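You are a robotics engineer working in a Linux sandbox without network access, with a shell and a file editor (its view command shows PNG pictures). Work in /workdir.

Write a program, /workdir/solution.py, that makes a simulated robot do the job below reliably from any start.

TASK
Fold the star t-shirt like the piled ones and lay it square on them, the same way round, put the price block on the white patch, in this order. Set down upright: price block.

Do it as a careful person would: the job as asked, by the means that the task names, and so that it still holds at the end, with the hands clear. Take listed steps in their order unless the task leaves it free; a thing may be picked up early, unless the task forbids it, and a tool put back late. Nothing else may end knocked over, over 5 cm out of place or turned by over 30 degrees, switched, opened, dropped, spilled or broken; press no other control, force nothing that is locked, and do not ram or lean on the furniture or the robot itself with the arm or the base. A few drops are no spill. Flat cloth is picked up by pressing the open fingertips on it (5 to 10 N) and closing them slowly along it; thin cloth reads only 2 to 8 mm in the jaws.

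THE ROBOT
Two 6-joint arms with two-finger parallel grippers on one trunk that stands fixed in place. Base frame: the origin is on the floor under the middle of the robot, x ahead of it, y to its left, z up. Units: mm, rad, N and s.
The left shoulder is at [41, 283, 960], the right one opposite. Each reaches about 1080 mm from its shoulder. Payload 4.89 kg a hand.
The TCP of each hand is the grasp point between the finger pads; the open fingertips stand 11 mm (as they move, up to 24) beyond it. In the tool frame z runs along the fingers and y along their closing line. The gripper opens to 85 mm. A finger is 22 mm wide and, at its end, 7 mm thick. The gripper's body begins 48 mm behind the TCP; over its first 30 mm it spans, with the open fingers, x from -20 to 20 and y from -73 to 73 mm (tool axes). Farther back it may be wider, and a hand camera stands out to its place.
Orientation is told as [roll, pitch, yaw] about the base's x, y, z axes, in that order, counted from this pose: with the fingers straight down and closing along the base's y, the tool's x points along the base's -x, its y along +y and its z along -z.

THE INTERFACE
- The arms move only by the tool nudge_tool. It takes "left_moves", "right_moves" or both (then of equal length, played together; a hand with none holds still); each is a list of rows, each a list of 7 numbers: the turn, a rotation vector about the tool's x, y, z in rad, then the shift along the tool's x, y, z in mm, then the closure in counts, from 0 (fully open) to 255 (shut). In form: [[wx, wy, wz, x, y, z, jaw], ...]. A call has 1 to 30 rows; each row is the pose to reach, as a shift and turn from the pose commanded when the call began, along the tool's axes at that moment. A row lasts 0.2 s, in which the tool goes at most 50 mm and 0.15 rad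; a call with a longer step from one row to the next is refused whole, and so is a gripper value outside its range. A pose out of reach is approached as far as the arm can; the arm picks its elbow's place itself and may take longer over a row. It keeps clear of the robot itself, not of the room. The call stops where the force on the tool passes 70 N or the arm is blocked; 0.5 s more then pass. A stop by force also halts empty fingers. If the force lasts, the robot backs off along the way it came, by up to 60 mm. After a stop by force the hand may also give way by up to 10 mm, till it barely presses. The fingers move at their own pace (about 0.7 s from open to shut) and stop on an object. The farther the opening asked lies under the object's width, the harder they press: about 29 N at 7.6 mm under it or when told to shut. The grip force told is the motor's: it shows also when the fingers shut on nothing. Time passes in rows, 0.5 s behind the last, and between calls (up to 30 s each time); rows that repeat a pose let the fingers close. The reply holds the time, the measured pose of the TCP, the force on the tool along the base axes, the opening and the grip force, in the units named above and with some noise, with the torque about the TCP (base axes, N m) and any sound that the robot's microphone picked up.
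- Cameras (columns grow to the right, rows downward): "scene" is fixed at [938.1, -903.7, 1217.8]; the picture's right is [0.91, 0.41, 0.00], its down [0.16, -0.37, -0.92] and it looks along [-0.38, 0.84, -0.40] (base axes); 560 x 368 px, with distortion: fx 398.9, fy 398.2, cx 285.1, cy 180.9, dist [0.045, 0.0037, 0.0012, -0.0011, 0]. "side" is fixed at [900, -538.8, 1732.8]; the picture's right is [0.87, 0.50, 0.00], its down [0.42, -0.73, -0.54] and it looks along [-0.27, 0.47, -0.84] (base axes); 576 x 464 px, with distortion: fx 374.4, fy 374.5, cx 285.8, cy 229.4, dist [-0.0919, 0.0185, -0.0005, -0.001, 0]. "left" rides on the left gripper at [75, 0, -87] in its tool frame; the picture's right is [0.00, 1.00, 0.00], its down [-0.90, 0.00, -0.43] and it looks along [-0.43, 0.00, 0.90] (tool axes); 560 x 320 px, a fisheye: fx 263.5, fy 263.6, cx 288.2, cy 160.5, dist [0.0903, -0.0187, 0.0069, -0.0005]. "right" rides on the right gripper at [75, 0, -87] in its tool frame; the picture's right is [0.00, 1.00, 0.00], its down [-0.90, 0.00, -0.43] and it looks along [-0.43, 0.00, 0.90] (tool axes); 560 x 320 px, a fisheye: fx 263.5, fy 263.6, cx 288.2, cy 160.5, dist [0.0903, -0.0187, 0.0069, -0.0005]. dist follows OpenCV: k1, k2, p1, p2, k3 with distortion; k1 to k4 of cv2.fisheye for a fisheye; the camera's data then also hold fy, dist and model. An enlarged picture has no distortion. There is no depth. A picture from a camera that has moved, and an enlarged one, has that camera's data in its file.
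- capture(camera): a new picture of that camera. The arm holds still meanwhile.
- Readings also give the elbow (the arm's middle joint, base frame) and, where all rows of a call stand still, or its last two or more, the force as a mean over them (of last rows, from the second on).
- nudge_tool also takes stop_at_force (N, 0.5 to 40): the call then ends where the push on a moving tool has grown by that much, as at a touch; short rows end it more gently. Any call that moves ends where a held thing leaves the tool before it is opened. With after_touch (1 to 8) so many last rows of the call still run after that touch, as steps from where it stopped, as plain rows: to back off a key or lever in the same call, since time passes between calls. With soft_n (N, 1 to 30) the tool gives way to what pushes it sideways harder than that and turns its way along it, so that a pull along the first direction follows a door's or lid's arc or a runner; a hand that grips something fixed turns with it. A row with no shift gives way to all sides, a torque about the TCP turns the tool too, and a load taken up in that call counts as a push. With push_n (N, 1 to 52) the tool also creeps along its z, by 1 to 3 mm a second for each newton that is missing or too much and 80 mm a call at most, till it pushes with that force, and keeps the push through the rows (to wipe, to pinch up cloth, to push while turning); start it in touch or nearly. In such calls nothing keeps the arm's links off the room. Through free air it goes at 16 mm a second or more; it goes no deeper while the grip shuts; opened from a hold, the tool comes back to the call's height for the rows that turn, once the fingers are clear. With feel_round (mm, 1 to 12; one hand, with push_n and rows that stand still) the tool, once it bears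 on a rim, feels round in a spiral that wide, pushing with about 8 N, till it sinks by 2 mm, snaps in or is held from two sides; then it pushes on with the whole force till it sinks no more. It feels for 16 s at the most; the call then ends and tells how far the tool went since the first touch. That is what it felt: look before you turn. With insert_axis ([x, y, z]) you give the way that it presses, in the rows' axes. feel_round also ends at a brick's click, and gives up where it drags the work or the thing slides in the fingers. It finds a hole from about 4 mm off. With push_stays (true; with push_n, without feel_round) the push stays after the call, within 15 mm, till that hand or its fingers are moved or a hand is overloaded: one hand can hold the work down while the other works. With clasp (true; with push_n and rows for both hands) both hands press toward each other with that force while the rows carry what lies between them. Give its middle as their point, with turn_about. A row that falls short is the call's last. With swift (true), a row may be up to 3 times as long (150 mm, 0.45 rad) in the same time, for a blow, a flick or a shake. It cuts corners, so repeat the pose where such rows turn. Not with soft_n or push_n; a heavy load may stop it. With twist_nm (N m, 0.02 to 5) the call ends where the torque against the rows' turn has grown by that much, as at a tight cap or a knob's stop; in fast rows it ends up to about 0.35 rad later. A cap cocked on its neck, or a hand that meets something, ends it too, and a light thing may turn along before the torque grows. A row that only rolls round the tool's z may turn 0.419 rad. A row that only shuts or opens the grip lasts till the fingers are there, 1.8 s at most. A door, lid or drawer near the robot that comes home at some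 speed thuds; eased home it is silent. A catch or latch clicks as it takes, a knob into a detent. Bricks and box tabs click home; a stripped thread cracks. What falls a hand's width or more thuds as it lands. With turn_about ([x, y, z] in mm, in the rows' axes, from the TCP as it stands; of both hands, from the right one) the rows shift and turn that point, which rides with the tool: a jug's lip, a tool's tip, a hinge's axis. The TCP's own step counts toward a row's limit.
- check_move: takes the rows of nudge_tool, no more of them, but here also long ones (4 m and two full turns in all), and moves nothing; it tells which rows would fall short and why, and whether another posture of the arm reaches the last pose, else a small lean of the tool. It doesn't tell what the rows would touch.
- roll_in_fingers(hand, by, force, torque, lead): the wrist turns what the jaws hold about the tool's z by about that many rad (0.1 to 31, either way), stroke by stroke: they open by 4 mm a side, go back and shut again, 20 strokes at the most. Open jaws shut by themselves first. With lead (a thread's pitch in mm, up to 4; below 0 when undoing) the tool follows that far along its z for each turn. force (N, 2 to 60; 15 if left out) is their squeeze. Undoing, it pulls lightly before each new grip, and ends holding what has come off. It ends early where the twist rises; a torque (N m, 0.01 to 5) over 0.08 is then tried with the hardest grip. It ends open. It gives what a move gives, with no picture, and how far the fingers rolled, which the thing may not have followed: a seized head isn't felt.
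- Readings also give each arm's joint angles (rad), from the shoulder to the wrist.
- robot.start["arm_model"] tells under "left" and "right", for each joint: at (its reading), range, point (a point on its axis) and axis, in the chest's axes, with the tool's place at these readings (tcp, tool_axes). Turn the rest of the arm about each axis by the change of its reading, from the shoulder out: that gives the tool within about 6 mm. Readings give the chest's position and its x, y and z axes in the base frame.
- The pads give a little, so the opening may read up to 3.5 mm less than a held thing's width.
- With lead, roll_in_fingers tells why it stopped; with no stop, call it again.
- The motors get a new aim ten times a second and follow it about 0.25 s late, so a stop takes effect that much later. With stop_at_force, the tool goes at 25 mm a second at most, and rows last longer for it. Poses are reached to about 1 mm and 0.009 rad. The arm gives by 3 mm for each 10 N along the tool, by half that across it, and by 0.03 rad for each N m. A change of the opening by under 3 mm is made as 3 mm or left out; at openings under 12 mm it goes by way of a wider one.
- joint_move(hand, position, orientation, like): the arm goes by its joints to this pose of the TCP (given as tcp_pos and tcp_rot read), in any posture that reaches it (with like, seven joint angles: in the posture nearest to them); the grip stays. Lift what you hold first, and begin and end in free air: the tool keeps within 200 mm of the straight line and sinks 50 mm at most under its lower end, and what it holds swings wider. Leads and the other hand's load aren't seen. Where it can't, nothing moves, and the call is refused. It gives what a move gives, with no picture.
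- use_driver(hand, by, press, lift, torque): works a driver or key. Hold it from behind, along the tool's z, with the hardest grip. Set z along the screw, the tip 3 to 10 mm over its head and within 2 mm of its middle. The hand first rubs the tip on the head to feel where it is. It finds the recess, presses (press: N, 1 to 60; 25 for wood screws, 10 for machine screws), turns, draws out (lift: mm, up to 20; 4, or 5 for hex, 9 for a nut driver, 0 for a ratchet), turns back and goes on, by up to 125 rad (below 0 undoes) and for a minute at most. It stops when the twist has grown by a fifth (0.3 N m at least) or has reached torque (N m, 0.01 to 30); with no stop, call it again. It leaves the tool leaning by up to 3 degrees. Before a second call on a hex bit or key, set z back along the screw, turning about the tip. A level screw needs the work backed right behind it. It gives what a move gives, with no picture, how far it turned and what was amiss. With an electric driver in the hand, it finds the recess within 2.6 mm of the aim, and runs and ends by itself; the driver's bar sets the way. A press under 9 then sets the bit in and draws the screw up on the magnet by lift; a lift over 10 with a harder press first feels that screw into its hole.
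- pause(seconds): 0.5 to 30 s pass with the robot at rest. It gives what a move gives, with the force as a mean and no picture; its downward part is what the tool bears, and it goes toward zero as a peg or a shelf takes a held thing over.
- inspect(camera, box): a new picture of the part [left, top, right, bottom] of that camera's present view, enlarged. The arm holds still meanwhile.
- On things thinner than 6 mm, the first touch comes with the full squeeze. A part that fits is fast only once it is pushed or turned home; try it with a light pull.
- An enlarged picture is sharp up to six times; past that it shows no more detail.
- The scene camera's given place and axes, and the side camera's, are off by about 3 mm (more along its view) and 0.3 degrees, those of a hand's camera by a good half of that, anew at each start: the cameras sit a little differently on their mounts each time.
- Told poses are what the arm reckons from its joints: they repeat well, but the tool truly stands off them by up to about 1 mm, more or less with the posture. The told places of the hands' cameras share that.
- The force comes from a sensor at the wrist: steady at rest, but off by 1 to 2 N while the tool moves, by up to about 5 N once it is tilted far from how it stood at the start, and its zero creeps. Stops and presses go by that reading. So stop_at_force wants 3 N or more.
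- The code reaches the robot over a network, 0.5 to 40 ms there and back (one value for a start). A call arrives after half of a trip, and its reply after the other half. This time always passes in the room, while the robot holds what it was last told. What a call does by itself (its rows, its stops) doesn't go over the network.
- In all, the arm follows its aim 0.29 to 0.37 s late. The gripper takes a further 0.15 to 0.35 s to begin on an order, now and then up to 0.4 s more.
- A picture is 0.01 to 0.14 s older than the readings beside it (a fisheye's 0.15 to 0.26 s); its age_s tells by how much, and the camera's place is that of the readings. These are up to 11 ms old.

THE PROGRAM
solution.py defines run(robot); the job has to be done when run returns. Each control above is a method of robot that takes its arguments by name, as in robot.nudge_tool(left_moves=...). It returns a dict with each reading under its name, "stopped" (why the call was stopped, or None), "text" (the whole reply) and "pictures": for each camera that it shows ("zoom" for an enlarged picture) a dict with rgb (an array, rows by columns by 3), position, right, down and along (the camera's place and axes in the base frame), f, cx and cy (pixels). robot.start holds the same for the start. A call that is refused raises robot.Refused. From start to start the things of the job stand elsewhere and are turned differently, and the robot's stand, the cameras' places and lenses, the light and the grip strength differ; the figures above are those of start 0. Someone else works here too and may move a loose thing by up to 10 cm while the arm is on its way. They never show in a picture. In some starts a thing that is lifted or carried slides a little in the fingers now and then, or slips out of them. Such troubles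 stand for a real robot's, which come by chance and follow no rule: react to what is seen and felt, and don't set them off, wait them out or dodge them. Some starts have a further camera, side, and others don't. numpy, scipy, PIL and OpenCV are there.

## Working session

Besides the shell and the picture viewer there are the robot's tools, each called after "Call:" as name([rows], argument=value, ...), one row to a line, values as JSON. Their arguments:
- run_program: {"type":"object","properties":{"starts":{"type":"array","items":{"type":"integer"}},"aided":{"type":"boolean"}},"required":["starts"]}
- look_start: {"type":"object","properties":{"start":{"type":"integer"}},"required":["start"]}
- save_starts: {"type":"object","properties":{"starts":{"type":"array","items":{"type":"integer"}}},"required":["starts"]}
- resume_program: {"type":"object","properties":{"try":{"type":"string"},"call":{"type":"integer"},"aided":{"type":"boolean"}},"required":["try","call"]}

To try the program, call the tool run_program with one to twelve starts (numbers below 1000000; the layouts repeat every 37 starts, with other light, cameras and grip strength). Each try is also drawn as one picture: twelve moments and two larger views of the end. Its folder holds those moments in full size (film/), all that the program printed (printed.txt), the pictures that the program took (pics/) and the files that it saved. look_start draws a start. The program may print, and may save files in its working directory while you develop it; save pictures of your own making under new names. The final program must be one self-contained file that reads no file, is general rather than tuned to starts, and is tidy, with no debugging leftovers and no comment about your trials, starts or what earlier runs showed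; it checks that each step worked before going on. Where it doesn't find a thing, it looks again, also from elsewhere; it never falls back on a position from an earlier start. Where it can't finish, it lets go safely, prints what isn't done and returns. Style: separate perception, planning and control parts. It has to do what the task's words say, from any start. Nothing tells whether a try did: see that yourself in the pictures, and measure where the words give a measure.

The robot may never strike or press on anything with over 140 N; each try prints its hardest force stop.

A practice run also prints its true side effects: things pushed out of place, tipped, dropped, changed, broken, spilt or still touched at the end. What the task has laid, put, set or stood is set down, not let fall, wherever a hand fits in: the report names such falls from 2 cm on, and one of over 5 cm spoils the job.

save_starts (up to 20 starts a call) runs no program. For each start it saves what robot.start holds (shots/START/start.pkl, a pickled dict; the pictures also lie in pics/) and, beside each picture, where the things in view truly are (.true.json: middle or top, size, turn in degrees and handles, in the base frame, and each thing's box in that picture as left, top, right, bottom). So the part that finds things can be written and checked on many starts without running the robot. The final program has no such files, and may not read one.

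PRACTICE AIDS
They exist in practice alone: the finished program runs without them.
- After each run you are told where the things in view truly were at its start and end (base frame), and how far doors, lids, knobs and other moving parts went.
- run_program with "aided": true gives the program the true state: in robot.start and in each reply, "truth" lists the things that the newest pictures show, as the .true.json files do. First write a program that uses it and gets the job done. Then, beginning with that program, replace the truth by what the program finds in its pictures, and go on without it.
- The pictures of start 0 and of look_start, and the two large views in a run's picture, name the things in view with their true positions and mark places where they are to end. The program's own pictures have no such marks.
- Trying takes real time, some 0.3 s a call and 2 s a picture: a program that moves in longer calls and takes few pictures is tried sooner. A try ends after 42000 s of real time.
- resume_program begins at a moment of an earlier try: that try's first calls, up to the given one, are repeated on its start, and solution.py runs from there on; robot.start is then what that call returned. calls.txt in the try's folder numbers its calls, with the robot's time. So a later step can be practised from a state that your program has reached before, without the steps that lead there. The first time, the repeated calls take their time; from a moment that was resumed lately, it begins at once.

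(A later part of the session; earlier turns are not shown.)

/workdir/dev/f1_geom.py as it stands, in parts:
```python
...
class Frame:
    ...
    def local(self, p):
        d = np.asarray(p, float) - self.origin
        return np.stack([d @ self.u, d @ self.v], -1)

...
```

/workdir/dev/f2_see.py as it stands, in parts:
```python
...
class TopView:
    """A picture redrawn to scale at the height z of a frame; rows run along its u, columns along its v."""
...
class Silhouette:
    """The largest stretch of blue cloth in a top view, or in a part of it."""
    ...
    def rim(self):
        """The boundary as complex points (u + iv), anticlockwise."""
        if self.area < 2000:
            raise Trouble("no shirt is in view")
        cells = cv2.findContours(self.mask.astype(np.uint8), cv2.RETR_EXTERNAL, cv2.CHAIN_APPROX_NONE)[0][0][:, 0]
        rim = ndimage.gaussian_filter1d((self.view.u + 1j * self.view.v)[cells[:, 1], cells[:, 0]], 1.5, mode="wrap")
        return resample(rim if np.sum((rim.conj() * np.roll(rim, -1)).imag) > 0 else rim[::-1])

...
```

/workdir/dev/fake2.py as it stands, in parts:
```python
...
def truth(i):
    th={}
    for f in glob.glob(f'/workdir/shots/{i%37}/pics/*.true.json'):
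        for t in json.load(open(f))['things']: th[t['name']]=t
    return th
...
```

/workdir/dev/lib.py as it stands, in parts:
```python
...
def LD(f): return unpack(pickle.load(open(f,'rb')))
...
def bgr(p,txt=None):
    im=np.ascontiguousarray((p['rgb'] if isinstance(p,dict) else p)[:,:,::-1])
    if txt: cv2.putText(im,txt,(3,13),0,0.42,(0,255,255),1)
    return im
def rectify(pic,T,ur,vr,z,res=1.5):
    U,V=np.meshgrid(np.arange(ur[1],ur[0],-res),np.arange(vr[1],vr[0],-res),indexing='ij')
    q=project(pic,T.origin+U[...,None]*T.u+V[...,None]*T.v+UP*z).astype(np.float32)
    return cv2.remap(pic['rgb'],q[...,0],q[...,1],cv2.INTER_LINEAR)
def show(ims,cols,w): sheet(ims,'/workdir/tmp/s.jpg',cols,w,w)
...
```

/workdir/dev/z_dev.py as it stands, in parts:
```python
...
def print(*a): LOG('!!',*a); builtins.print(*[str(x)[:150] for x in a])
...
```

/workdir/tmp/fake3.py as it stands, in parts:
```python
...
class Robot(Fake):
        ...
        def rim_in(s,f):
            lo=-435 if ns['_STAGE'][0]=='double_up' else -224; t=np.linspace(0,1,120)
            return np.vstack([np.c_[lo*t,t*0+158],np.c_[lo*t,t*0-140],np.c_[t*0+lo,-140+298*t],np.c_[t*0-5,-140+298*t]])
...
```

```bash
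cd /workdir/runs; for r in 019 020 021 022 023 024 025 026; do echo "run $r: $(ls -d ${r}_* | wc -l) tries"; for d in ${r}_*; do f=$(grep -m1 -E "^!!" $d/log.txt 2>/dev/null| cut -c1-120); st=$(grep -B200 -m1 -E "^!!" $d/log.txt 2>/dev/null| grep "^==" | tail -1); s=${d##*start}; [ -n "$f" ] && echo "   $s L$((${s%%_*}%37)) $st ${f/The shirt is taken up anew: /}"; done; done | cut -c1-150
```

```text
run 019: 4 tries
   3330 L0 == lay_on_pile !! Not done well: the shirt lies on the pile, but 33 mm off.
   3332 L2 == lay_on_pile !! Not done well: the shirt lies on the pile, but 32 mm off.
   3339 L9 == lay_askew !! the load slipped out of a hand.
   3344 L14 == lay_on_pile !! Not done well: the shirt lies on the pile, but 34 mm off.
run 020: 1 tries
run 021: 12 tries
   3367 L0 == lay_on_pile !! a move ended early: stopped in row 5 (left hand): the held thing left the tool; the comma
   3369 L2 == lay_askew !! the hands did not hold opposite corners.
   3370 L3 == take_corners !! a move ended early: stopped in row 7 (left hand): the arm was blocked; the commanded pose
   3371 L4 == lay_on_pile !! a move ended early: stopped in row 6 (left hand): the held thing left the tool; the comma
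   3372 L5 == double_up !! a move ended early: a pose is out of reach.
   3376 L9 == lay_on_pile !! a move ended early: stopped in row 5 (left hand): the held thing left the tool; the comma
   3382 L15 == lay_on_pile !! a move ended early: a pose is out of reach.
run 022: 12 tries
   3404 L0 == lay_askew !! the hands did not hold opposite corners.
   3405 L1 == lay_askew !! the hands did not hold opposite corners.
   3407 L3 == lay_askew !! the hands did not hold opposite corners.
   3408 L4 == lay_on_pile !! Not done well: the shirt lies on the pile, but 24 mm off.
   3418 L14 == lay_on_pile !! Not done well: the shirt lies on the pile, but 24 mm off.
   3421 L17 == lay_askew !! the hands did not hold opposite corners.
   3423 L19 == lay_askew !! the hands did not hold opposite corners.
   3425 L21 == lay_askew !! the hands did not hold opposite corners.
   3432 L28 == survey !! Not done: the whole job, as the table is not to be felt.
   3433 L29 == lay_askew !! the hands did not hold opposite corners.
run 023: 12 tries
   3441 L0 == lay_on_pile !! it lies 23 mm off the pile.
   3442 L1 == lay_on_pile !! it lies 19 mm off the pile.
   3444 L3 == survey !! Not done: the whole job, as the pile and the white patch are not to be seen.
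   3458 L17 == lay_on_pile !! it lies 24 mm off the pile.
   3459 L18 == lay_on_pile !! it lies 27 mm off the pile.
   3460 L19 == lay_on_pile !! it lies 22 mm off the pile.
   3462 L21 == lay_on_pile !! it lies 24 mm off the pile.
   3467 L26 == lay_on_pile !! it lies 20 mm off the pile.
   3469 L28 == lay_askew !! a move ended early: stopped in row 14 (left hand): the force on the tool passed its limit
   3470 L29 == lay_flat !! the fingers get no hold of the shoulder.
   3474 L33 == lay_askew !! the hands did not hold opposite corners.
run 024: 0 tries
run 025: 12 tries
   3482 L4 == lay_on_pile !! a move ended early: a pose is out of reach.
   3483 L5 == place_block !! The price block: the load slipped out of a hand.
   3496 L18 == lay_on_pile !! the fingers get no hold of the side fold.
   3502 L24 == lay_on_pile !! it lies 21 mm off the pile.
   3506 L28 == take_corners !! the load slipped out of a hand.
   3507 L29 == lay_on_pile !! it lies 21 mm off the pile.
   3513 L35 == lay_on_pile !! it lies 18 mm off the pile.
run 026: 12 tries
   3515 L0 == lay_on_pile !! it is not evenly doubled.
   3517 L2 == lay_on_pile !! it lies 59 mm off the pile.
   3521 L6 == lay_on_pile !! it lies 56 mm off the pile.
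   3524 L9 == lay_on_pile !! it is not evenly doubled.
   3525 L10 == lay_on_pile !! it lies 54 mm off the pile.
   3526 L11 == take_corners !! the shirt slipped out of a hand.
   3531 L16 == take_corners !! the shirt slipped out of a hand.
   3538 L23 == lay_on_pile !! it is not evenly doubled.ls: cannot access '024_*': No such file or directory
```

```bash
cd /workdir/runs; sed -n '/== take_corners/,$p' 027_start3600/log.txt | head -60 | cut -c1-200; ls 027_start3600 027_start3600/pics | head -30
```

```text
== take_corners
   t=49.0 r=389 n=20 l:[660, 129, 1369] F[0.6, 1.3, -3.5] gap 6.7 r:[505, -190, 982] F[-0.3, -0.4, -0.7] gap 85.2  
   t=51.5 r=414 n=6 l:[661, 129, 1369] F[0.9, 1.6, -2.7] gap 60.5  
!! The shirt is taken up anew: the shirt slipped out of a hand.
== pick_up
   t=55.2 r=416 n=15 l:[791, 634, 1064] F[-0.2, -0.1, 0.6] gap 83.3 r:[505, -190, 982] F[-0.4, -0.1, -0.7] gap 85.2  
   t=58.8 r=420 n=14 l:[663, 128, 1265] F[-0.5, -0.3, -0.3] gap 83.3 r:[505, -190, 982] F[-0.1, -0.4, -0.8] gap 85.2  
   t=61.4 r=423 n=9 l:[675, 102, 843] F[-0.1, 0.2, 0.2] gap 39.6  
   t=62.7 r=435 n=3 l:[674, 102, 773] F[-0.3, 0.4, 3.2] gap 40.1  
   t=66.2 r=495 n=9 l:[675, 102, 772] F[0.8, -0.4, 6.6] gap 6.5  
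   t=67.9 r=522 n=5 l:[675, 102, 793] F[0.0, -0.1, -0.6] gap 6.0  
pinch True {'left': 0.0}
== take_corners
   t=71.3 r=569 n=13 l:[663, 131, 1367] F[0.1, 1.4, -3.3] gap 5.5 r:[505, -190, 982] F[-0.4, 0.0, -0.4] gap 85.2  
   t=76.2 r=634 n=21 r:[625, -59, 1031] F[-0.9, 0.3, -1.2] gap 85.2  
   t=78.7 r=669 n=9 r:[500, 73, 1031] F[2.2, 1.3, -2.3] gap 85.2  
   t=80.9 r=699 n=6 r:[539, -2, 1098] F[1.2, 1.5, -2.0] gap 85.2  
TIP 3 [-10.2, -122.8, -15.1] 281 [51.9, 142.9, 263.9, 258.9]
   t=83.2 r=732 n=7 r:[647, 66, 1103] F[1.0, 2.1, -2.7] gap 79.9  
   t=85.1 r=757 n=2 r:[647, 66, 1103] F[1.1, 2.0, -2.7] gap 0.0  
   t=86.8 r=781 n=5 r:[560, -9, 1115] F[1.2, 2.0, -2.6] gap 70.8  
   t=90.1 r=825 n=13 r:[625, -58, 991] F[-0.7, 0.8, -0.9] gap 85.2  
   t=92.6 r=859 n=9 r:[500, 72, 991] F[2.3, 1.6, -2.4] gap 85.2  
   t=94.7 r=888 n=6 r:[540, -2, 1077] F[0.7, 1.3, -2.0] gap 85.2  
TIP 2 [-126.2, 45.9, -22.1] 297 [51.9, 142.9, 263.9, 258.9]
   t=97.1 r=918 n=7 r:[634, 53, 1090] F[1.2, 2.0, -2.7] gap 80.4  
   t=99.2 r=944 n=2 r:[634, 53, 1090] F[1.1, 1.9, -2.6] gap 0.0  
   t=100.9 r=964 n=5 r:[547, -22, 1102] F[1.4, 2.1, -2.6] gap 70.3  
   t=104.2 r=1005 n=13 r:[626, -58, 1111] F[-0.6, 0.7, -1.2] gap 85.2  
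   t=106.7 r=1037 n=9 r:[500, 72, 1111] F[1.8, 1.8, -2.5] gap 85.2  
   t=108.8 r=1063 n=6 r:[539, -2, 1125] F[0.9, 1.1, -2.7] gap 85.2  
TIP 2 [-129.0, 32.3, 1.9] 279 [51.9, 142.9, 263.9, 258.9]
   t=111.2 r=1093 n=7 r:[630, 39, 1119] F[1.0, 1.8, -2.9] gap 80.4  
   t=113.1 r=1115 n=2 r:[630, 39, 1120] F[1.2, 1.8, -2.6] gap 0.0  
   t=114.8 r=1136 n=5 r:[542, -36, 1132] F[1.3, 1.9, -2.1] gap 70.8  
   t=118.3 r=1177 n=14 r:[625, -58, 951] F[-0.7, 0.8, -0.9] gap 85.2  
   t=120.8 r=1209 n=9 r:[499, 72, 951] F[2.1, 1.3, -2.5] gap 85.2  
   t=122.9 r=1235 n=6 r:[539, -2, 1061] F[0.7, 1.6, -2.3] gap 85.2  
TIP 3 [-8.5, -121.4, -31.1] 296 [51.9, 142.9, 263.9, 258.9]
   t=125.3 r=1263 n=7 r:[649, 68, 1096] F[1.2, 1.4, -2.2] gap 80.4  
   t=127.4 r=1288 n=2 r:[649, 68, 1096] F[1.3, 1.5, -2.2] gap 0.0  
   t=129.1 r=1308 n=5 r:[562, -8, 1109] F[1.0, 1.7, -2.5] gap 70.8  
!! The shirt is taken up anew: the fingers get no hold of the lowest tip.
== take_corners
   t=132.7 r=1350 n=11 l:[663, 132, 1366] F[0.4, 1.3, -3.4] gap 5.5 r:[505, -190, 982] F[-0.1, -0.2, -0.2] gap 85.2  
   t=137.6 r=1409 n=21 r:[625, -59, 1031] F[-0.7, 0.5, -1.0] gap 85.2  
   t=140.1 r=1440 n=9 r:[499, 72, 1031] F[1.7, 1.6, -2.7] gap 85.2  
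   t=142.2 r=1466 n=6 r:[538, -2, 1098] F[1.1, 1.7, -2.2] gap 85.2  
TIP 3 [-12.4, -123.8, -15.1] 281 [51.9, 143.9, 263.9, 258.9]
   t=144.6 r=1494 n=7 r:[645, 67, 1102] F[1.1, 1.6, -2.8] gap 80.4  
   t=146.7 r=1521 n=2 r:[645, 67, 1102] F[1.2, 1.7, -2.7] gap 0.0  
   t=148.4 r=1542 n=5 r:[558, -9, 1115] F[1.0, 1.6, -2.1] gap 70.8  
   t=151.7 r=1584 n=13 r:[625, -58, 991] F[-1.1, 0.6, -1.0] gap 85.2  
   t=154.2 r=1614 n=9 r:[500, 72, 991] F[1.7, 1.5, -2.6] gap 85.2  
   t=156.3 r=1641 n=6 r:[539, -2, 1077] F[0.8, 1.8, -1.9] gap 85.2  
TIP 2 [-125.9, 45.6, -22.1] 298 [51.9, 143.9, 263.9, 258.9]
   t=158.7 r=1672 n=7 r:[633, 53, 1090] F[1.0, 1.8, -2.6] gap 80.4  
   t=160.8 r=1699 n=2 r:[633, 53, 1090] F[1.2, 1.9, -2.6] gap 0.0  
   t=162.5 r=1721 n=5 r:[546, -23, 1102] F[1.3, 1.8, -2.4] gap 70.1  
   t=165.8 r=1766 n=13 r:[625, -59, 1111] F[-1.0, 0.9, -1.4] gap 85.2  
027_start3600:
calls.txt
d
film
film.png
log.txt
pics
printed.txt
solution.py

027_start3600/pics:
000_left.json
000_left.png
000_right.json
000_right.png
000_scene.json
000_scene.png
000_side.json
000_side.png
002_left.json
002_left.png
003_right.json
003_right.png
011_left.json
011_left.png
012_zoom.json
012_zoom.png
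015_left.json
015_left.png
016_zoom.json
```

```bash
cd /workdir; cat dev/fake2.py; cat tmp/t_reach.py | head -40; python3 - <<'E'
import sys; sys.path.insert(0,'dev')
from lib import *
for i in (0,12,8,32):
    th=truth(i)
    print(i)
    for k,t in th.items(): print('   ',k,{a:t[a] for a in t if a in('centre','middle','top','size','yaw')})
E
```

```text
"""kinematic stub for the final structure"""
import sys,os,json,glob,numpy as np
_a=sys.argv; sys.argv=sys.argv[:1]
src=open('/workdir/dev/fake.py').read(); exec(src[:src.index('def hook(s)')].replace("exec(open('/workdir/dev/p1_geom.py').read())","exec(open('/workdir/dev/f1_geom.py').read())"))
def truth(i):
    th={}
    for f in glob.glob(f'/workdir/shots/{i%37}/pics/*.true.json'):
        for t in json.load(open(f))['things']: th[t['name']]=t
    return th
class Robot(Fake):
    def check_move(s,left_moves=None,right_moves=None):
        f=lambda m:m and [x for a,b in zip([[0]*7]+m[:-1],m) for x in((np.array(a)+b)/2,b)]
        return Fake.check_move(s,f(left_moves),f(right_moves))
    def nudge_tool(s,left_moves=None,right_moves=None,**o):
        k={'push_n':1} if 'push_n' in o else {}
        stop=None
        if o.get('stop_at_force')==4 and s.ns['_STAGE'][0] in('slide_board','survey'):
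            h='right' if right_moves else 'left'; m=right_moves or left_moves; p,R=s.pose[h]; g=85*(1-m[0][6]/255); dz=p[2]+R[2,2]*s.ns['tip_reach'](g)-11*abs(R[2,0])-740
            s.pose[h]=(p-[0,0,dz],R); m[:]=[[0]*6+m[0][6:]]; stop='touch'
        r=Fake.nudge_tool(s,left_moves,right_moves,**k); s.st['right_wrist_force']=r['right_wrist_force']=[0,0,5 if k else 0]
        if s.ns['_STAGE'][0]=='place_block' and r['right_finger_gap']<5: s.st['right_finger_gap']=r['right_finger_gap']=26
        if s.ns['_STAGE'][0]=='take_corners' and r['left_finger_gap']<5: s.st['left_finger_gap']=r['left_finger_gap']=2.5
        r['text']=''; r['stopped']=stop; return r
for i in map(int,_a[1:]):
    d=f'/workdir/tmp/fake/x_start{i}'; os.makedirs(d,exist_ok=True); os.chdir(d)
    ns={}; exec(compile(open('/workdir/solution.py').read(),'solution.py','exec'),ns)
    ns['SAVE']=lambda *a,**k:None; ns['print']=ns['LOG']
    F=ns['Frame']; th=truth(i); pa=th['white patch']; B=F(pa['top'],np.radians(pa['yaw']+90)); A=np.pi/4 if abs(B.angle)>0.5 else 0
    T=F([*pa['top'][:2],740],A).at(-60,0); J=ns['_J']
    tub=th.get('white tub') or dict(centre=th['blue star t-shirt']['centre'],yaw=np.degrees(A)-90+(i*17%50-25)); home=F([*tub['centre'][:2],740],A+wrap(np.radians(tub['yaw']+90)-A,np.pi))
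    cnt={}
    def n(k): cnt[k]=cnt.get(k,0)+1; return cnt[k]
    ns['find_board']=lambda pics:(F(B.origin-[0,0,4],B.angle),35)
    ns['Rig'].feel_height0=ns['Rig'].feel_height; ns['Rig'].feel_height=lambda r,h,p:(r.feel_height0(h,p),740.)[1]
    ns['find_edge']=lambda v:T.at(0,300) if n('e')==1 else T.at(200,865,-np.pi/2)
    P=F(B.point(169,-5,40),B.angle); SH=[0]; ns['find_pile']=lambda v:(P.at(0,SH[0]),np.array([220,184]),P.at(117,SH[0]))
    _bp=ns['board_push']
    def bp(a,b,d): SH[0]+=d; r=_bp(a,b,d); ns['LOG']('tilts push',round(d),round(float(np.arccos(-r[1][2,2])),2),r[0][0]); return r
    ns['board_push']=bp
    ns['find_tub']=lambda v:[home,J[0].site.tub_aside() if J[0].site.tub_home else 0][n('t') in(2,3)]
    ns['find_patch']=lambda v:B.at(0,SH[0])
    b=th['price block']; blk=F([*b['centre'][:2],740],A+wrap(np.radians(b['yaw']+90)-A,np.pi))
    BL=[blk]; ns['find_block']=lambda v:BL[0] if BL[0] is blk else B.at(0,SH[0]+BL[0]); _mb=ns['Job'].move_block
    def mb(j,b,spot): _mb(j,b,spot); BL[0]=B.local(spot.origin)[1]-SH[0]
    ns['Job'].move_block=mb
    ns['misfit']=lambda v,s:5.0 if n('m')>int(os.environ.get('REDO',0)) else 40.
    ns['lowest_tip']=lambda pics,top,fl,sl:top-[0,0,270 if (n('h')-1)//2%2==0 else 440]+[10,10,0]
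    def star(v,about): return v.frame.under(J[0].site.table.point(150,165),about-v.frame.angle) if ns['_STAGE'][0] in('double_up','lay_flat') else G[0].at(224,0)
    G=[None]; _h=ns['half_lay']
    _d=ns['Job'].double_up
    def du(j,sh): f=_d(j,sh); G[0]=T.under(f.origin,f.angle-T.angle).at(0,-8); ns['LOG']('tilts fold',T.local(f.origin).round(),round(f.angle-T.angle+np.pi/2,2)); return f
    ns['Job'].double_up=du; ns['find_star']=star
    class Sil:
        def __init__(s,v,within=True): s.view=v; s.area=25000 if n('s')==1 else 0
        def middle(s): return J[0].site.tub.origin
        def fit(s,shape,about):
            l,r=J[0].rig.tip('left'),ENDS[0]; phi=bearing(l-r)-np.pi/2-T.angle
            return T.under((l+r)/2,phi).at(-180,-135,np.radians(-139)),(1.0 if n('f')%2 else 0.5)
        def rim_in(s,f):
            lo=-435 if ns['_STAGE'][0]=='double_up' else -224; t=np.linspace(0,1,120)
            return np.vstack([np.c_[lo*t,t*0+158],np.c_[lo*t,t*0-140],np.c_[t*0+lo,-140+298*t],np.c_[t*0-5,-140+298*t]])
    ns['shows_print']=lambda s:not os.environ.get('BACK'); ns['Silhouette']=Sil; ENDS=[None]; _l=ns['Rig'].let_go
    def lg(r,hs,gap): ENDS[0]=r.tip('right'); return _l(r,hs,gap)
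    ns['Rig'].let_go=lg
    import time; t0=time.time(); r=Robot(i,ns); ns.pop('EXPERIMENT',0); ns['PASSES']=1+int(os.environ.get('REDO',0)); ns['run'](r)
    log=open('log.txt').read().split('\n')
    print(i,'t',r.st['t'],'cpu',round(time.time()-t0),'bad',len(r.bad),r.bad[:3],[l[6:] for l in log if l.startswith('tilts')],[l for l in log if 'Not done' in l or 'anew' in l or l.startswith('The')],'\n'.join(log[-6:]) if any('Traceback' in l for l in log) else '',flush=True)
import sys; sys.path.insert(0,'/workdir/dev')
from lib import *
import collections
def setup(i):
    st=pickle.load(open(f'/workdir/shots/{i}/start.pkl','rb')); arms={h:Kinematics(st['arm_model'][h],np.array(st['chest position'])) for h in HANDS}
    pa=truth(i)['white patch']; B=Frame(pa['top'],np.radians(pa['yaw']+90)); A=np.pi/4 if abs(B.angle)>0.5 else 0
    T=Frame([*pa['top'][:2],740],A).at(-60,-150 if i==12 else 0); return arms,T,B
if __name__=='__main__':
  for i in range(37):
    arms,T,B=setup(i)
    rots={"left": tool_frame(T.angle), "right": tool_frame(T.angle + np.pi / 2)}; lane=T.at(0,395)
    f=lambda z,l=lane:next((u for u in range(460,0,-10) if in_reach(arms,abreast(l,u,z,380,rots))),0)
    print(i,T.origin[:2].round(),round(T.angle,2),'bases',[T.local(arms[h].base).round().tolist() for h in HANDS],'far',f(380),f(220),'low',f(22),'lane-60',f(380,T.at(0,335)))
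0
    blue star t-shirt {'centre': [835.0, 458.0, 778.0]}
    price block {'centre': [723.0, -442.0, 755.0], 'size': [52.0, 26.0, 30.0], 'yaw': 123.0}
    white patch {'top': [652.0, -204.0, 748.0], 'size': [80.0, 45.0], 'yaw': -90.0}
    folded blue t-shirt {'centre': [835.0, -205.0, 758.0], 'size': [189.0, 229.0, 21.0], 'yaw': -91.0}
    black stall board {'centre': [790.0, -204.0, 744.0], 'size': [240.0, 335.0, 8.0], 'yaw': -90.0}
12
    blue star t-shirt {'centre': [784.0, 744.0, 778.0]}
    price block {'centre': [754.0, -101.0, 755.0], 'size': [52.0, 26.0, 30.0], 'yaw': 71.0}
    white patch {'top': [660.0, 117.0, 748.0], 'size': [80.0, 45.0], 'yaw': -91.0}
8
    blue star t-shirt {'centre': [244.0, 865.0, 778.0]}
    price block {'centre': [858.0, 215.0, 755.0], 'size': [52.0, 26.0, 30.0], 'yaw': 113.0}
    white patch {'top': [596.0, 317.0, 748.0], 'size': [80.0, 45.0], 'yaw': -44.0}
    white tub {'centre': [241.0, 859.0, 780.0], 'size': [270.0, 220.0, 80.0], 'yaw': -58.0}
    folded blue t-shirt {'centre': [724.0, 447.0, 758.0], 'size': [189.0, 229.0, 21.0], 'yaw': -46.0}
    black stall board {'centre': [692.0, 415.0, 744.0], 'size': [240.0, 335.0, 8.0], 'yaw': -44.0}
32
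    blue star t-shirt {'centre': [244.0, 823.0, 778.0]}
    price block {'centre': [802.0, 174.0, 755.0], 'size': [52.0, 26.0, 30.0], 'yaw': 129.0}
    white patch {'top': [592.0, 257.0, 748.0], 'size': [80.0, 45.0], 'yaw': -45.0}
    black stall board {'centre': [690.0, 354.0, 744.0], 'size': [240.0, 335.0, 8.0], 'yaw': -45.0}
    folded blue t-shirt {'centre': [722.0, 385.0, 758.0], 'size': [189.0, 229.0, 21.0], 'yaw': -47.0}
    white tub {'centre': [239.0, 818.0, 780.0], 'size': [270.0, 220.0, 80.0], 'yaw': -70.0}
```

```bash
cd /workdir; python3 tmp/t_reach.py; python3 - <<'E'
import sys; sys.path.insert(0,'dev')
from lib import *
ims=[]
for i in (8,32,12):
    for f in sorted(glob.glob(f'shots/{i}/pics/*scene.png'))+sorted(glob.glob(f'shots/{i}/pics/*side.png')): ims.append(cv2.imread(f)); print(f)
show(ims,3,560)
E
```

```text
0 [ 592. -204.] 0.0 bases [[-532.0, 624.0], [-532.0, -216.0]] far 440 440 low 440 lane-60 460
1 [ 688. -326.] 0.0 bases [[-628.0, 746.0], [-628.0, -94.0]] far 390 390 low 390 lane-60 400
2 [ 594. -197.] 0.0 bases [[-534.0, 617.0], [-534.0, -223.0]] far 440 440 low 440 lane-60 460
3 [ 596. -275.] 0.0 bases [[-536.0, 695.0], [-536.0, -145.0]] far 460 460 low 460 lane-60 460
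4 [ 639. -272.] 0.0 bases [[-579.0, 692.0], [-579.0, -148.0]] far 420 420 low 420 lane-60 440
5 [ 645. -199.] 0.0 bases [[-585.0, 619.0], [-585.0, -221.0]] far 390 390 low 390 lane-60 410
6 [ 540. -208.] 0.0 bases [[-480.0, 628.0], [-480.0, -212.0]] far 460 460 low 460 lane-60 460
7 [ 594. -140.] 0.0 bases [[-534.0, 560.0], [-534.0, -280.0]] far 410 410 low 410 lane-60 440
8 [554. 275.] 0.79 bases [[-246.0, 452.0], [-840.0, -142.0]] far 160 160 low 160 lane-60 180
9 [ 498. -324.] 0.0 bases [[-438.0, 744.0], [-438.0, -96.0]] far 460 460 low 460 lane-60 460
10 [ 549. -213.] 0.0 bases [[-489.0, 633.0], [-489.0, -207.0]] far 460 460 low 460 lane-60 460
11 [ 502. -170.] 0.0 bases [[-442.0, 590.0], [-442.0, -250.0]] far 460 460 low 460 lane-60 460
12 [600. -33.] 0.0 bases [[-540.0, 453.0], [-540.0, -387.0]] far 340 340 low 340 lane-60 380
13 [ 652. -170.] 0.0 bases [[-592.0, 590.0], [-592.0, -250.0]] far 370 370 low 370 lane-60 390
14 [ 700. -289.] 0.0 bases [[-640.0, 709.0], [-640.0, -131.0]] far 370 370 low 370 lane-60 380
15 [ 639. -240.] 0.0 bases [[-579.0, 660.0], [-579.0, -180.0]] far 410 410 low 410 lane-60 430
16 [ 546. -222.] 0.0 bases [[-486.0, 642.0], [-486.0, -198.0]] far 460 460 low 460 lane-60 460
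17 [ 545. -115.] 0.0 bases [[-485.0, 535.0], [-485.0, -305.0]] far 450 450 low 450 lane-60 460
18 [ 701. -102.] 0.0 bases [[-641.0, 522.0], [-641.0, -318.0]] far 280 280 low 280 lane-60 310
19 [ 649. -140.] 0.0 bases [[-589.0, 560.0], [-589.0, -280.0]] far 350 350 low 350 lane-60 380
20 [ 646. -277.] 0.0 bases [[-586.0, 697.0], [-586.0, -143.0]] far 420 420 low 420 lane-60 430
21 [ 646. -330.] 0.0 bases [[-586.0, 750.0], [-586.0, -90.0]] far 430 430 low 430 lane-60 450
22 [ 648. -260.] 0.0 bases [[-588.0, 680.0], [-588.0, -160.0]] far 410 410 low 410 lane-60 430
23 [ 498. -173.] 0.0 bases [[-438.0, 593.0], [-438.0, -247.0]] far 460 460 low 460 lane-60 460
24 [ 652. -270.] 0.0 bases [[-592.0, 690.0], [-592.0, -150.0]] far 410 410 low 410 lane-60 430
25 [ 594. -236.] 0.0 bases [[-534.0, 656.0], [-534.0, -184.0]] far 450 450 low 450 lane-60 460
26 [ 649. -247.] 0.0 bases [[-589.0, 667.0], [-589.0, -173.0]] far 400 400 low 400 lane-60 420
27 [ 545. -251.] 0.0 bases [[-485.0, 671.0], [-485.0, -169.0]] far 460 460 low 460 lane-60 460
28 [447.  36.] 0.0 bases [[-387.0, 384.0], [-387.0, -456.0]] far 440 440 low 440 lane-60 460
29 [ 693. -237.] 0.0 bases [[-633.0, 657.0], [-633.0, -183.0]] far 350 350 low 350 lane-60 380
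30 [ 552. -320.] 0.0 bases [[-492.0, 740.0], [-492.0, -100.0]] far 460 460 low 460 lane-60 460
31 [ 547. -273.] 0.0 bases [[-487.0, 693.0], [-487.0, -147.0]] far 460 460 low 460 lane-60 460
32 [550. 215.] 0.79 bases [[-201.0, 492.0], [-795.0, -102.0]] far 220 220 low 220 lane-60 240
33 [ 543. -181.] 0.0 bases [[-483.0, 601.0], [-483.0, -239.0]] far 460 460 low 460 lane-60 460
34 [ 702. -220.] 0.0 bases [[-642.0, 640.0], [-642.0, -200.0]] far 340 340 low 340 lane-60 360
35 [ 594. -140.] 0.0 bases [[-534.0, 560.0], [-534.0, -280.0]] far 410 410 low 410 lane-60 440
36 [ 694. -241.] 0.0 bases [[-634.0, 661.0], [-634.0, -179.0]] far 350 350 low 350 lane-60 380
shots/8/pics/000_scene.png
shots/8/pics/000_side.png
shots/32/pics/000_scene.png
shots/32/pics/000_side.png
shots/12/pics/000_scene.png
shots/12/pics/000_side.png
```

View /workdir/tmp/s.jpg

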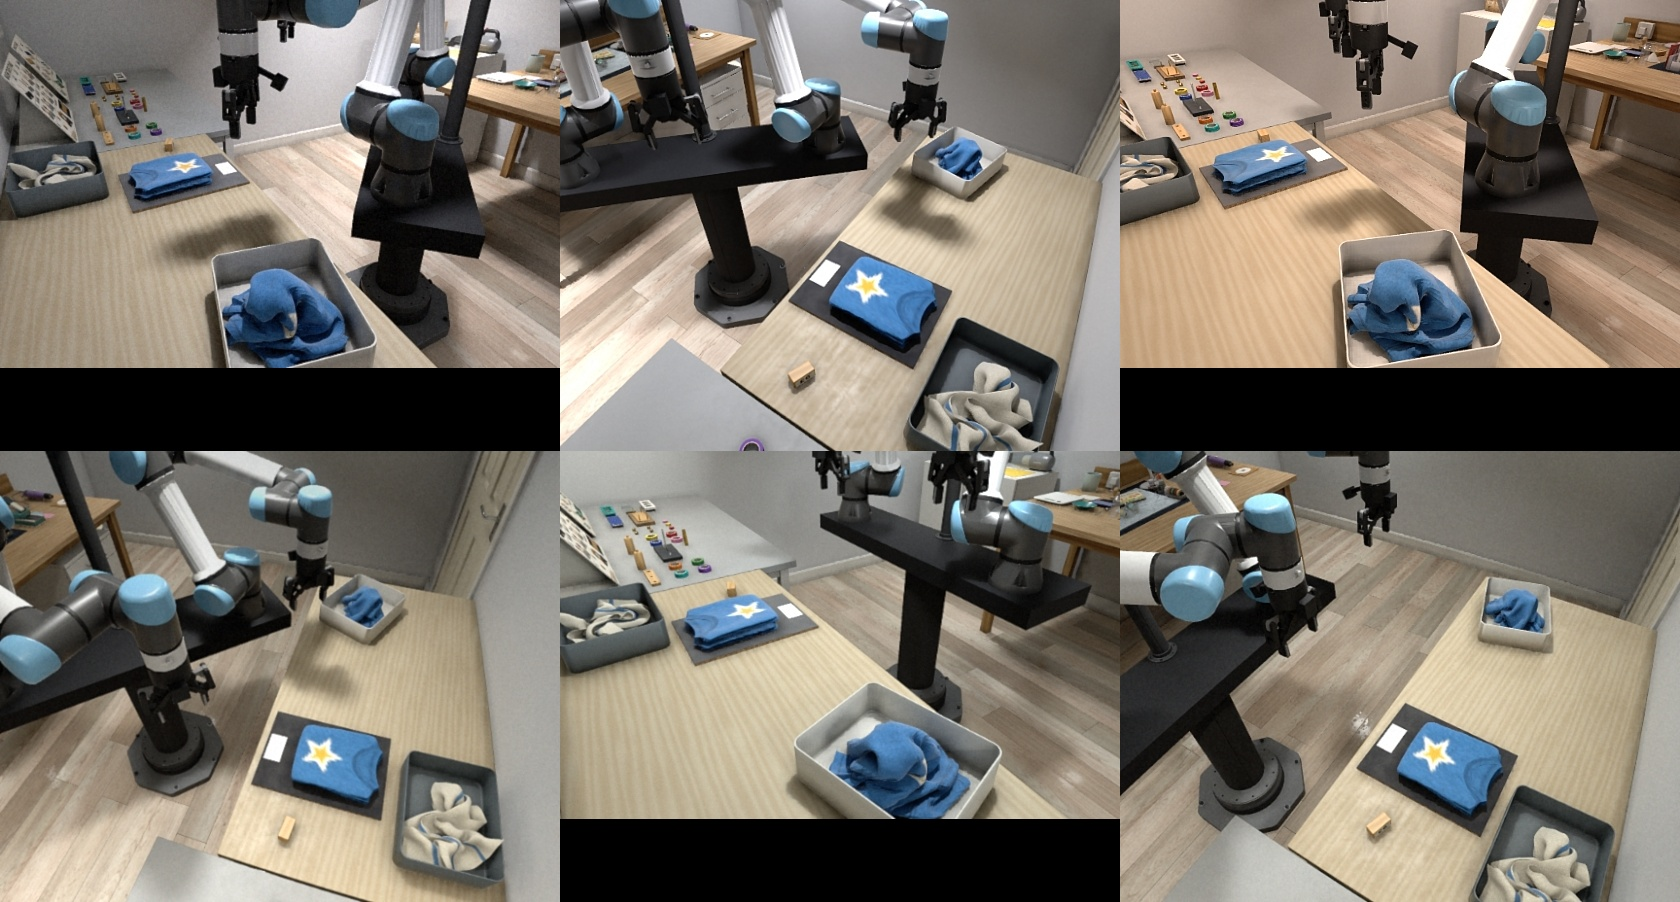

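```bash
cd /workdir; cat > tmp/t_size.py <<'E'
import sys; sys.path.insert(0,'/workdir/dev')
from lib import *
for run in sys.argv[1].split(','):
  for dd in sorted(glob.glob(f'/workdir/runs/{run}_*')):
    for f in sorted(glob.glob(dd+'/d/*_piled.pkl')):
        d=LD(f); P=d['frame']; t=d['truth']
        v=TopView(d['pic'],P,(-160,160),(-140,140),10,1.0); s=Silhouette(v); rim=s.rim_in(P)
        w=[np.ptp(rim[np.abs(rim[:,0]-u)<6,1]) for u in(-80,-40,0,40,70)]
        c=np.array(t['corners']) if t else None
        print(dd[-4:],int(dd[-4:])%37,'cam',np.r_[P.local(d['pic']['position']),d['pic']['position'][2]-P.origin[2]].round(),'Pz',round(P.origin[2]),'lo',rim.min(0).round(),'hi',rim.max(0).round(),'size',np.ptp(rim,axis=0).round(),'w',np.round(w).astype(int), 'cz',(c[:,2]-790).round() if t else '')
print(t)
E
python3 tmp/t_size.py 025,026,027
```

```text
3481 3 cam [-96.   8. 431.] Pz 789 lo [-114. -101.] hi [121. 103.] size [235. 204.] w [180 193 202 192 195] cz [22. 26.  1. -1.]
3483 5 cam [-122.    1.  403.] Pz 788 lo [-109. -101.] hi [126. 102.] size [235. 203.] w [176 179 189 199 202] cz [33. 12.  9. -1.]
3485 7 cam [-121.    9.  404.] Pz 789 lo [-111. -101.] hi [130. 110.] size [241. 211.] w [180 202 206 207 211] cz [17. 22. 15.  2.]
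3491 13 cam [-120.    4.  403.] Pz 790 lo [-109. -104.] hi [131. 107.] size [240. 211.] w [181 202 206 189 190] cz [16. 14.  6. 29.]
3498 20 cam [-139.  -53.  482.] Pz 789 lo [-109. -104.] hi [115. 107.] size [224. 211.] w [201 208 197 196 197] cz [14. 22. 15.  1.]
3502 24 cam [-123.    6.  403.] Pz 788 lo [-109. -102.] hi [134. 103.] size [243. 205.] w [189 189 190 200 203] cz [12. 14. 14. 12.]
3506 28 cam [-103.   14.  451.] Pz 790 lo [-119. -103.] hi [111. 112.] size [230. 215.] w [214 212 214 211 208] cz [-1. 17.  4. -3.]
3507 29 cam [-145.    2.  374.] Pz 788 lo [-111. -117.] hi [131. 110.] size [242. 227.] w [203 210 212 213 212] cz [17. -5.  3.  1.]
3512 34 cam [-151.    6.  392.] Pz 787 lo [-116. -102.] hi [106.  94.] size [222. 196.] w [183 191 194 194 196] cz [30. 19.  1. 11.]
3513 35 cam [-90.   2. 412.] Pz 789 lo [-108. -100.] hi [128. 112.] size [236. 212.] w [181 198 203 205 204] cz [30. 15.  8.  0.]
3517 2 cam [-89.  -2. 411.] Pz 788 lo [-108. -101.] hi [124. 104.] size [232. 205.] w [175 192 198 194 196] cz [27. 13.  5. 18.]
3521 6 cam [-59.  -3. 416.] Pz 785 lo [-118. -105.] hi [129. 102.] size [247. 207.] w [186 200 202 202 204] cz [10.  9. 26. 22.]
3524 9 cam [-27.  -0. 420.] Pz 788 lo [-120. -103.] hi [111. 107.] size [231. 210.] w [208 209 202 200 205] cz [17.  7.  5.  3.]
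3525 10 cam [-62.   5. 437.] Pz 788 lo [-122. -101.] hi [107. 108.] size [229. 209.] w [206 205 198 201 191] cz [17. 17.  9.  8.]
3527 12 cam [-135.  -50.  480.] Pz 786 lo [-108. -101.] hi [121. 104.] size [229. 205.] w [185 201 204 203 205] cz [ 7. 13.  9. 26.]
3527 12 cam [-137.  -52.  480.] Pz 786 lo [-108. -103.] hi [119. 106.] size [227. 209.] w [184 202 207 207 209] cz [11. 13.  9. 19.]
3533 18 cam [-172.   -1.  360.] Pz 788 lo [-116. -109.] hi [129.  94.] size [245. 203.] w [198 199 194 191 180] cz [18.  2. 23.  9.]
3533 18 cam [-173.   -3.  363.] Pz 788 lo [-119. -112.] hi [123.  95.] size [242. 207.] w [202 205 199 194 183] cz [ 12. -15.  22.   7.]
3535 20 cam [-128.   15.  421.] Pz 788 lo [-108. -110.] hi [116.  99.] size [224. 209.] w [196 208 188 193 196] cz [19.  6.  6. 10.]
3535 20 cam [-128.   15.  423.] Pz 788 lo [-108. -110.] hi [115.  99.] size [223. 209.] w [197 208 191 197 199] cz [12. 13.  3. 11.]
3564 12 cam [-135.  -30.  459.] Pz 787 lo [-109. -108.] hi [122. 105.] size [231. 213.] w [187 204 209 213 207] cz [ 24.  12. -10.  26.]
3564 12 cam [-137.  -29.  462.] Pz 787 lo [-111. -109.] hi [119. 106.] size [230. 215.] w [189 203 212 215 209] cz [ 20.   7. -11.  21.]
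3592 3 cam [-96.  10. 430.] Pz 788 lo [-108. -106.] hi [119. 111.] size [227. 217.] w [188 217 202 196 195] cz [15. 19.  6.  8.]
3592 3 cam [-97.   9. 431.] Pz 788 lo [-108. -109.] hi [112. 110.] size [220. 219.] w [191 219 204 205 204] cz [ 9. 16.  7.  9.]
3592 3 cam [-95.  10. 431.] Pz 788 lo [-108. -109.] hi [112. 109.] size [220. 218.] w [197 218 204 206 206] cz [12. -2.  7.  9.]
3596 7 cam [-94.   3. 429.] Pz 787 lo [-111.  -94.] hi [122.  98.] size [233. 192.] w [180 177 186 187 187] cz [26. 21. 15. 10.]
3596 7 cam [-94.   4. 429.] Pz 787 lo [-114.  -96.] hi [116. 103.] size [230. 199.] w [180 183 192 195 191] cz [18. 17. 13. 18.]
3596 7 cam [-94.   3. 429.] Pz 787 lo [-115.  -96.] hi [115. 103.] size [230. 199.] w [180 183 193 196 191] cz [18. 17. 11. 11.]
3599 10 cam [-63.   3. 438.] Pz 787 lo [-124. -115.] hi [121. 117.] size [245. 232.] w [225 216 218 217 197] cz [27.  8.  7.  1.]
3599 10 cam [-64.   3. 438.] Pz 787 lo [-122. -119.] hi [117. 115.] size [239. 234.] w [229 219 219 219 198] cz [12. -3.  3. -2.]
3599 10 cam [-63.   3. 438.] Pz 787 lo [-122. -119.] hi [112. 114.] size [234. 233.] w [229 222 221 221 198] cz [ 7.  4.  3. -4.]
3604 15 cam [-133.  -21.  440.] Pz 786 lo [-122. -100.] hi [116. 101.] size [238. 201.] w [193 201 191 193 192] cz [24. 18. 27.  7.]
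3604 15 cam [-133.  -21.  440.] Pz 786 lo [-125.  -99.] hi [111. 103.] size [236. 202.] w [193 202 196 199 201] cz [22.  6. 18. 18.]
3604 15 cam [-133.  -21.  440.] Pz 786 lo [-124. -100.] hi [112. 104.] size [236. 204.] w [196 204 196 199 199] cz [18. 12. 22. 18.]
3611 22 cam [-158.  -23.  410.] Pz 790 lo [-113. -107.] hi [121. 107.] size [234. 214.] w [204 213 211 209 203] cz [20. 29. 29. 19.]
3611 22 cam [-158.  -23.  408.] Pz 790 lo [-115. -108.] hi [115. 109.] size [230. 217.] w [206 216 216 216 195] cz [20. 10. 20.  9.]
3611 22 cam [-158.  -22.  409.] Pz 790 lo [-114. -109.] hi [114. 111.] size [228. 220.] w [209 218 218 220 197] cz [20.  6. 15.  7.]
{'name': 'blue star t-shirt', 'centre': [895.0, -179.0, 802.0], 'corners': [[782.0, -247.0, 810.0], [957.0, -296.0, 796.0], [1009.0, -113.0, 805.0], [838.0, -61.0, 797.0]], 'top_z': 826.0, 'own_corners': [[962.0, -217.0, 791.0], [931.0, -276.0, 795.0], [904.0, -193.0, 806.0], [935.0, -177.0, 795.0]], 'lies_open': 0.31, 'neck': [1002.0, -189.0, 797.0]}
```

```bash
cd /workdir; cat > tmp/t_size2.py <<'E'
import sys; sys.path.insert(0,'/workdir/dev')
from lib import *
ims=[]; L=[];R=[]
for run in sys.argv[1].split(','):
  for dd in sorted(glob.glob(f'/workdir/runs/{run}_*')):
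    for f in sorted(glob.glob(dd+'/d/*_piled.pkl'))[-1:]:
        d=LD(f); P=d['frame']
        v=TopView(d['pic'],P,(-160,160),(-140,140),10,1.0); rim=Silhouette(v).rim_in(P)
        cut=[rim[np.abs(rim[:,0]-u)<6,1] for u in(-80,-40,0,40,70)]; L.append([c.max() for c in cut]); R.append([c.min() for c in cut])
        im=bgr(rectify(d['pic'],P,(-150,150),(-135,135),10,1.0),dd[-4:]); cv2.rectangle(im,(135-95,150-115),(135+95,150+115),(0,0,255),1); ims.append(im)
print(np.median(L,0).round(),np.std(L,0).round(),np.median(R,0).round(),np.std(R,0).round())
show(ims,6,270)
E
python3 tmp/t_size2.py 025,026,027
```

```text
[ 89. 102. 100. 101.  99.] [9. 7. 7. 7. 7.] [ -98. -101. -101. -101. -101.] [8. 7. 5. 4. 3.]
```

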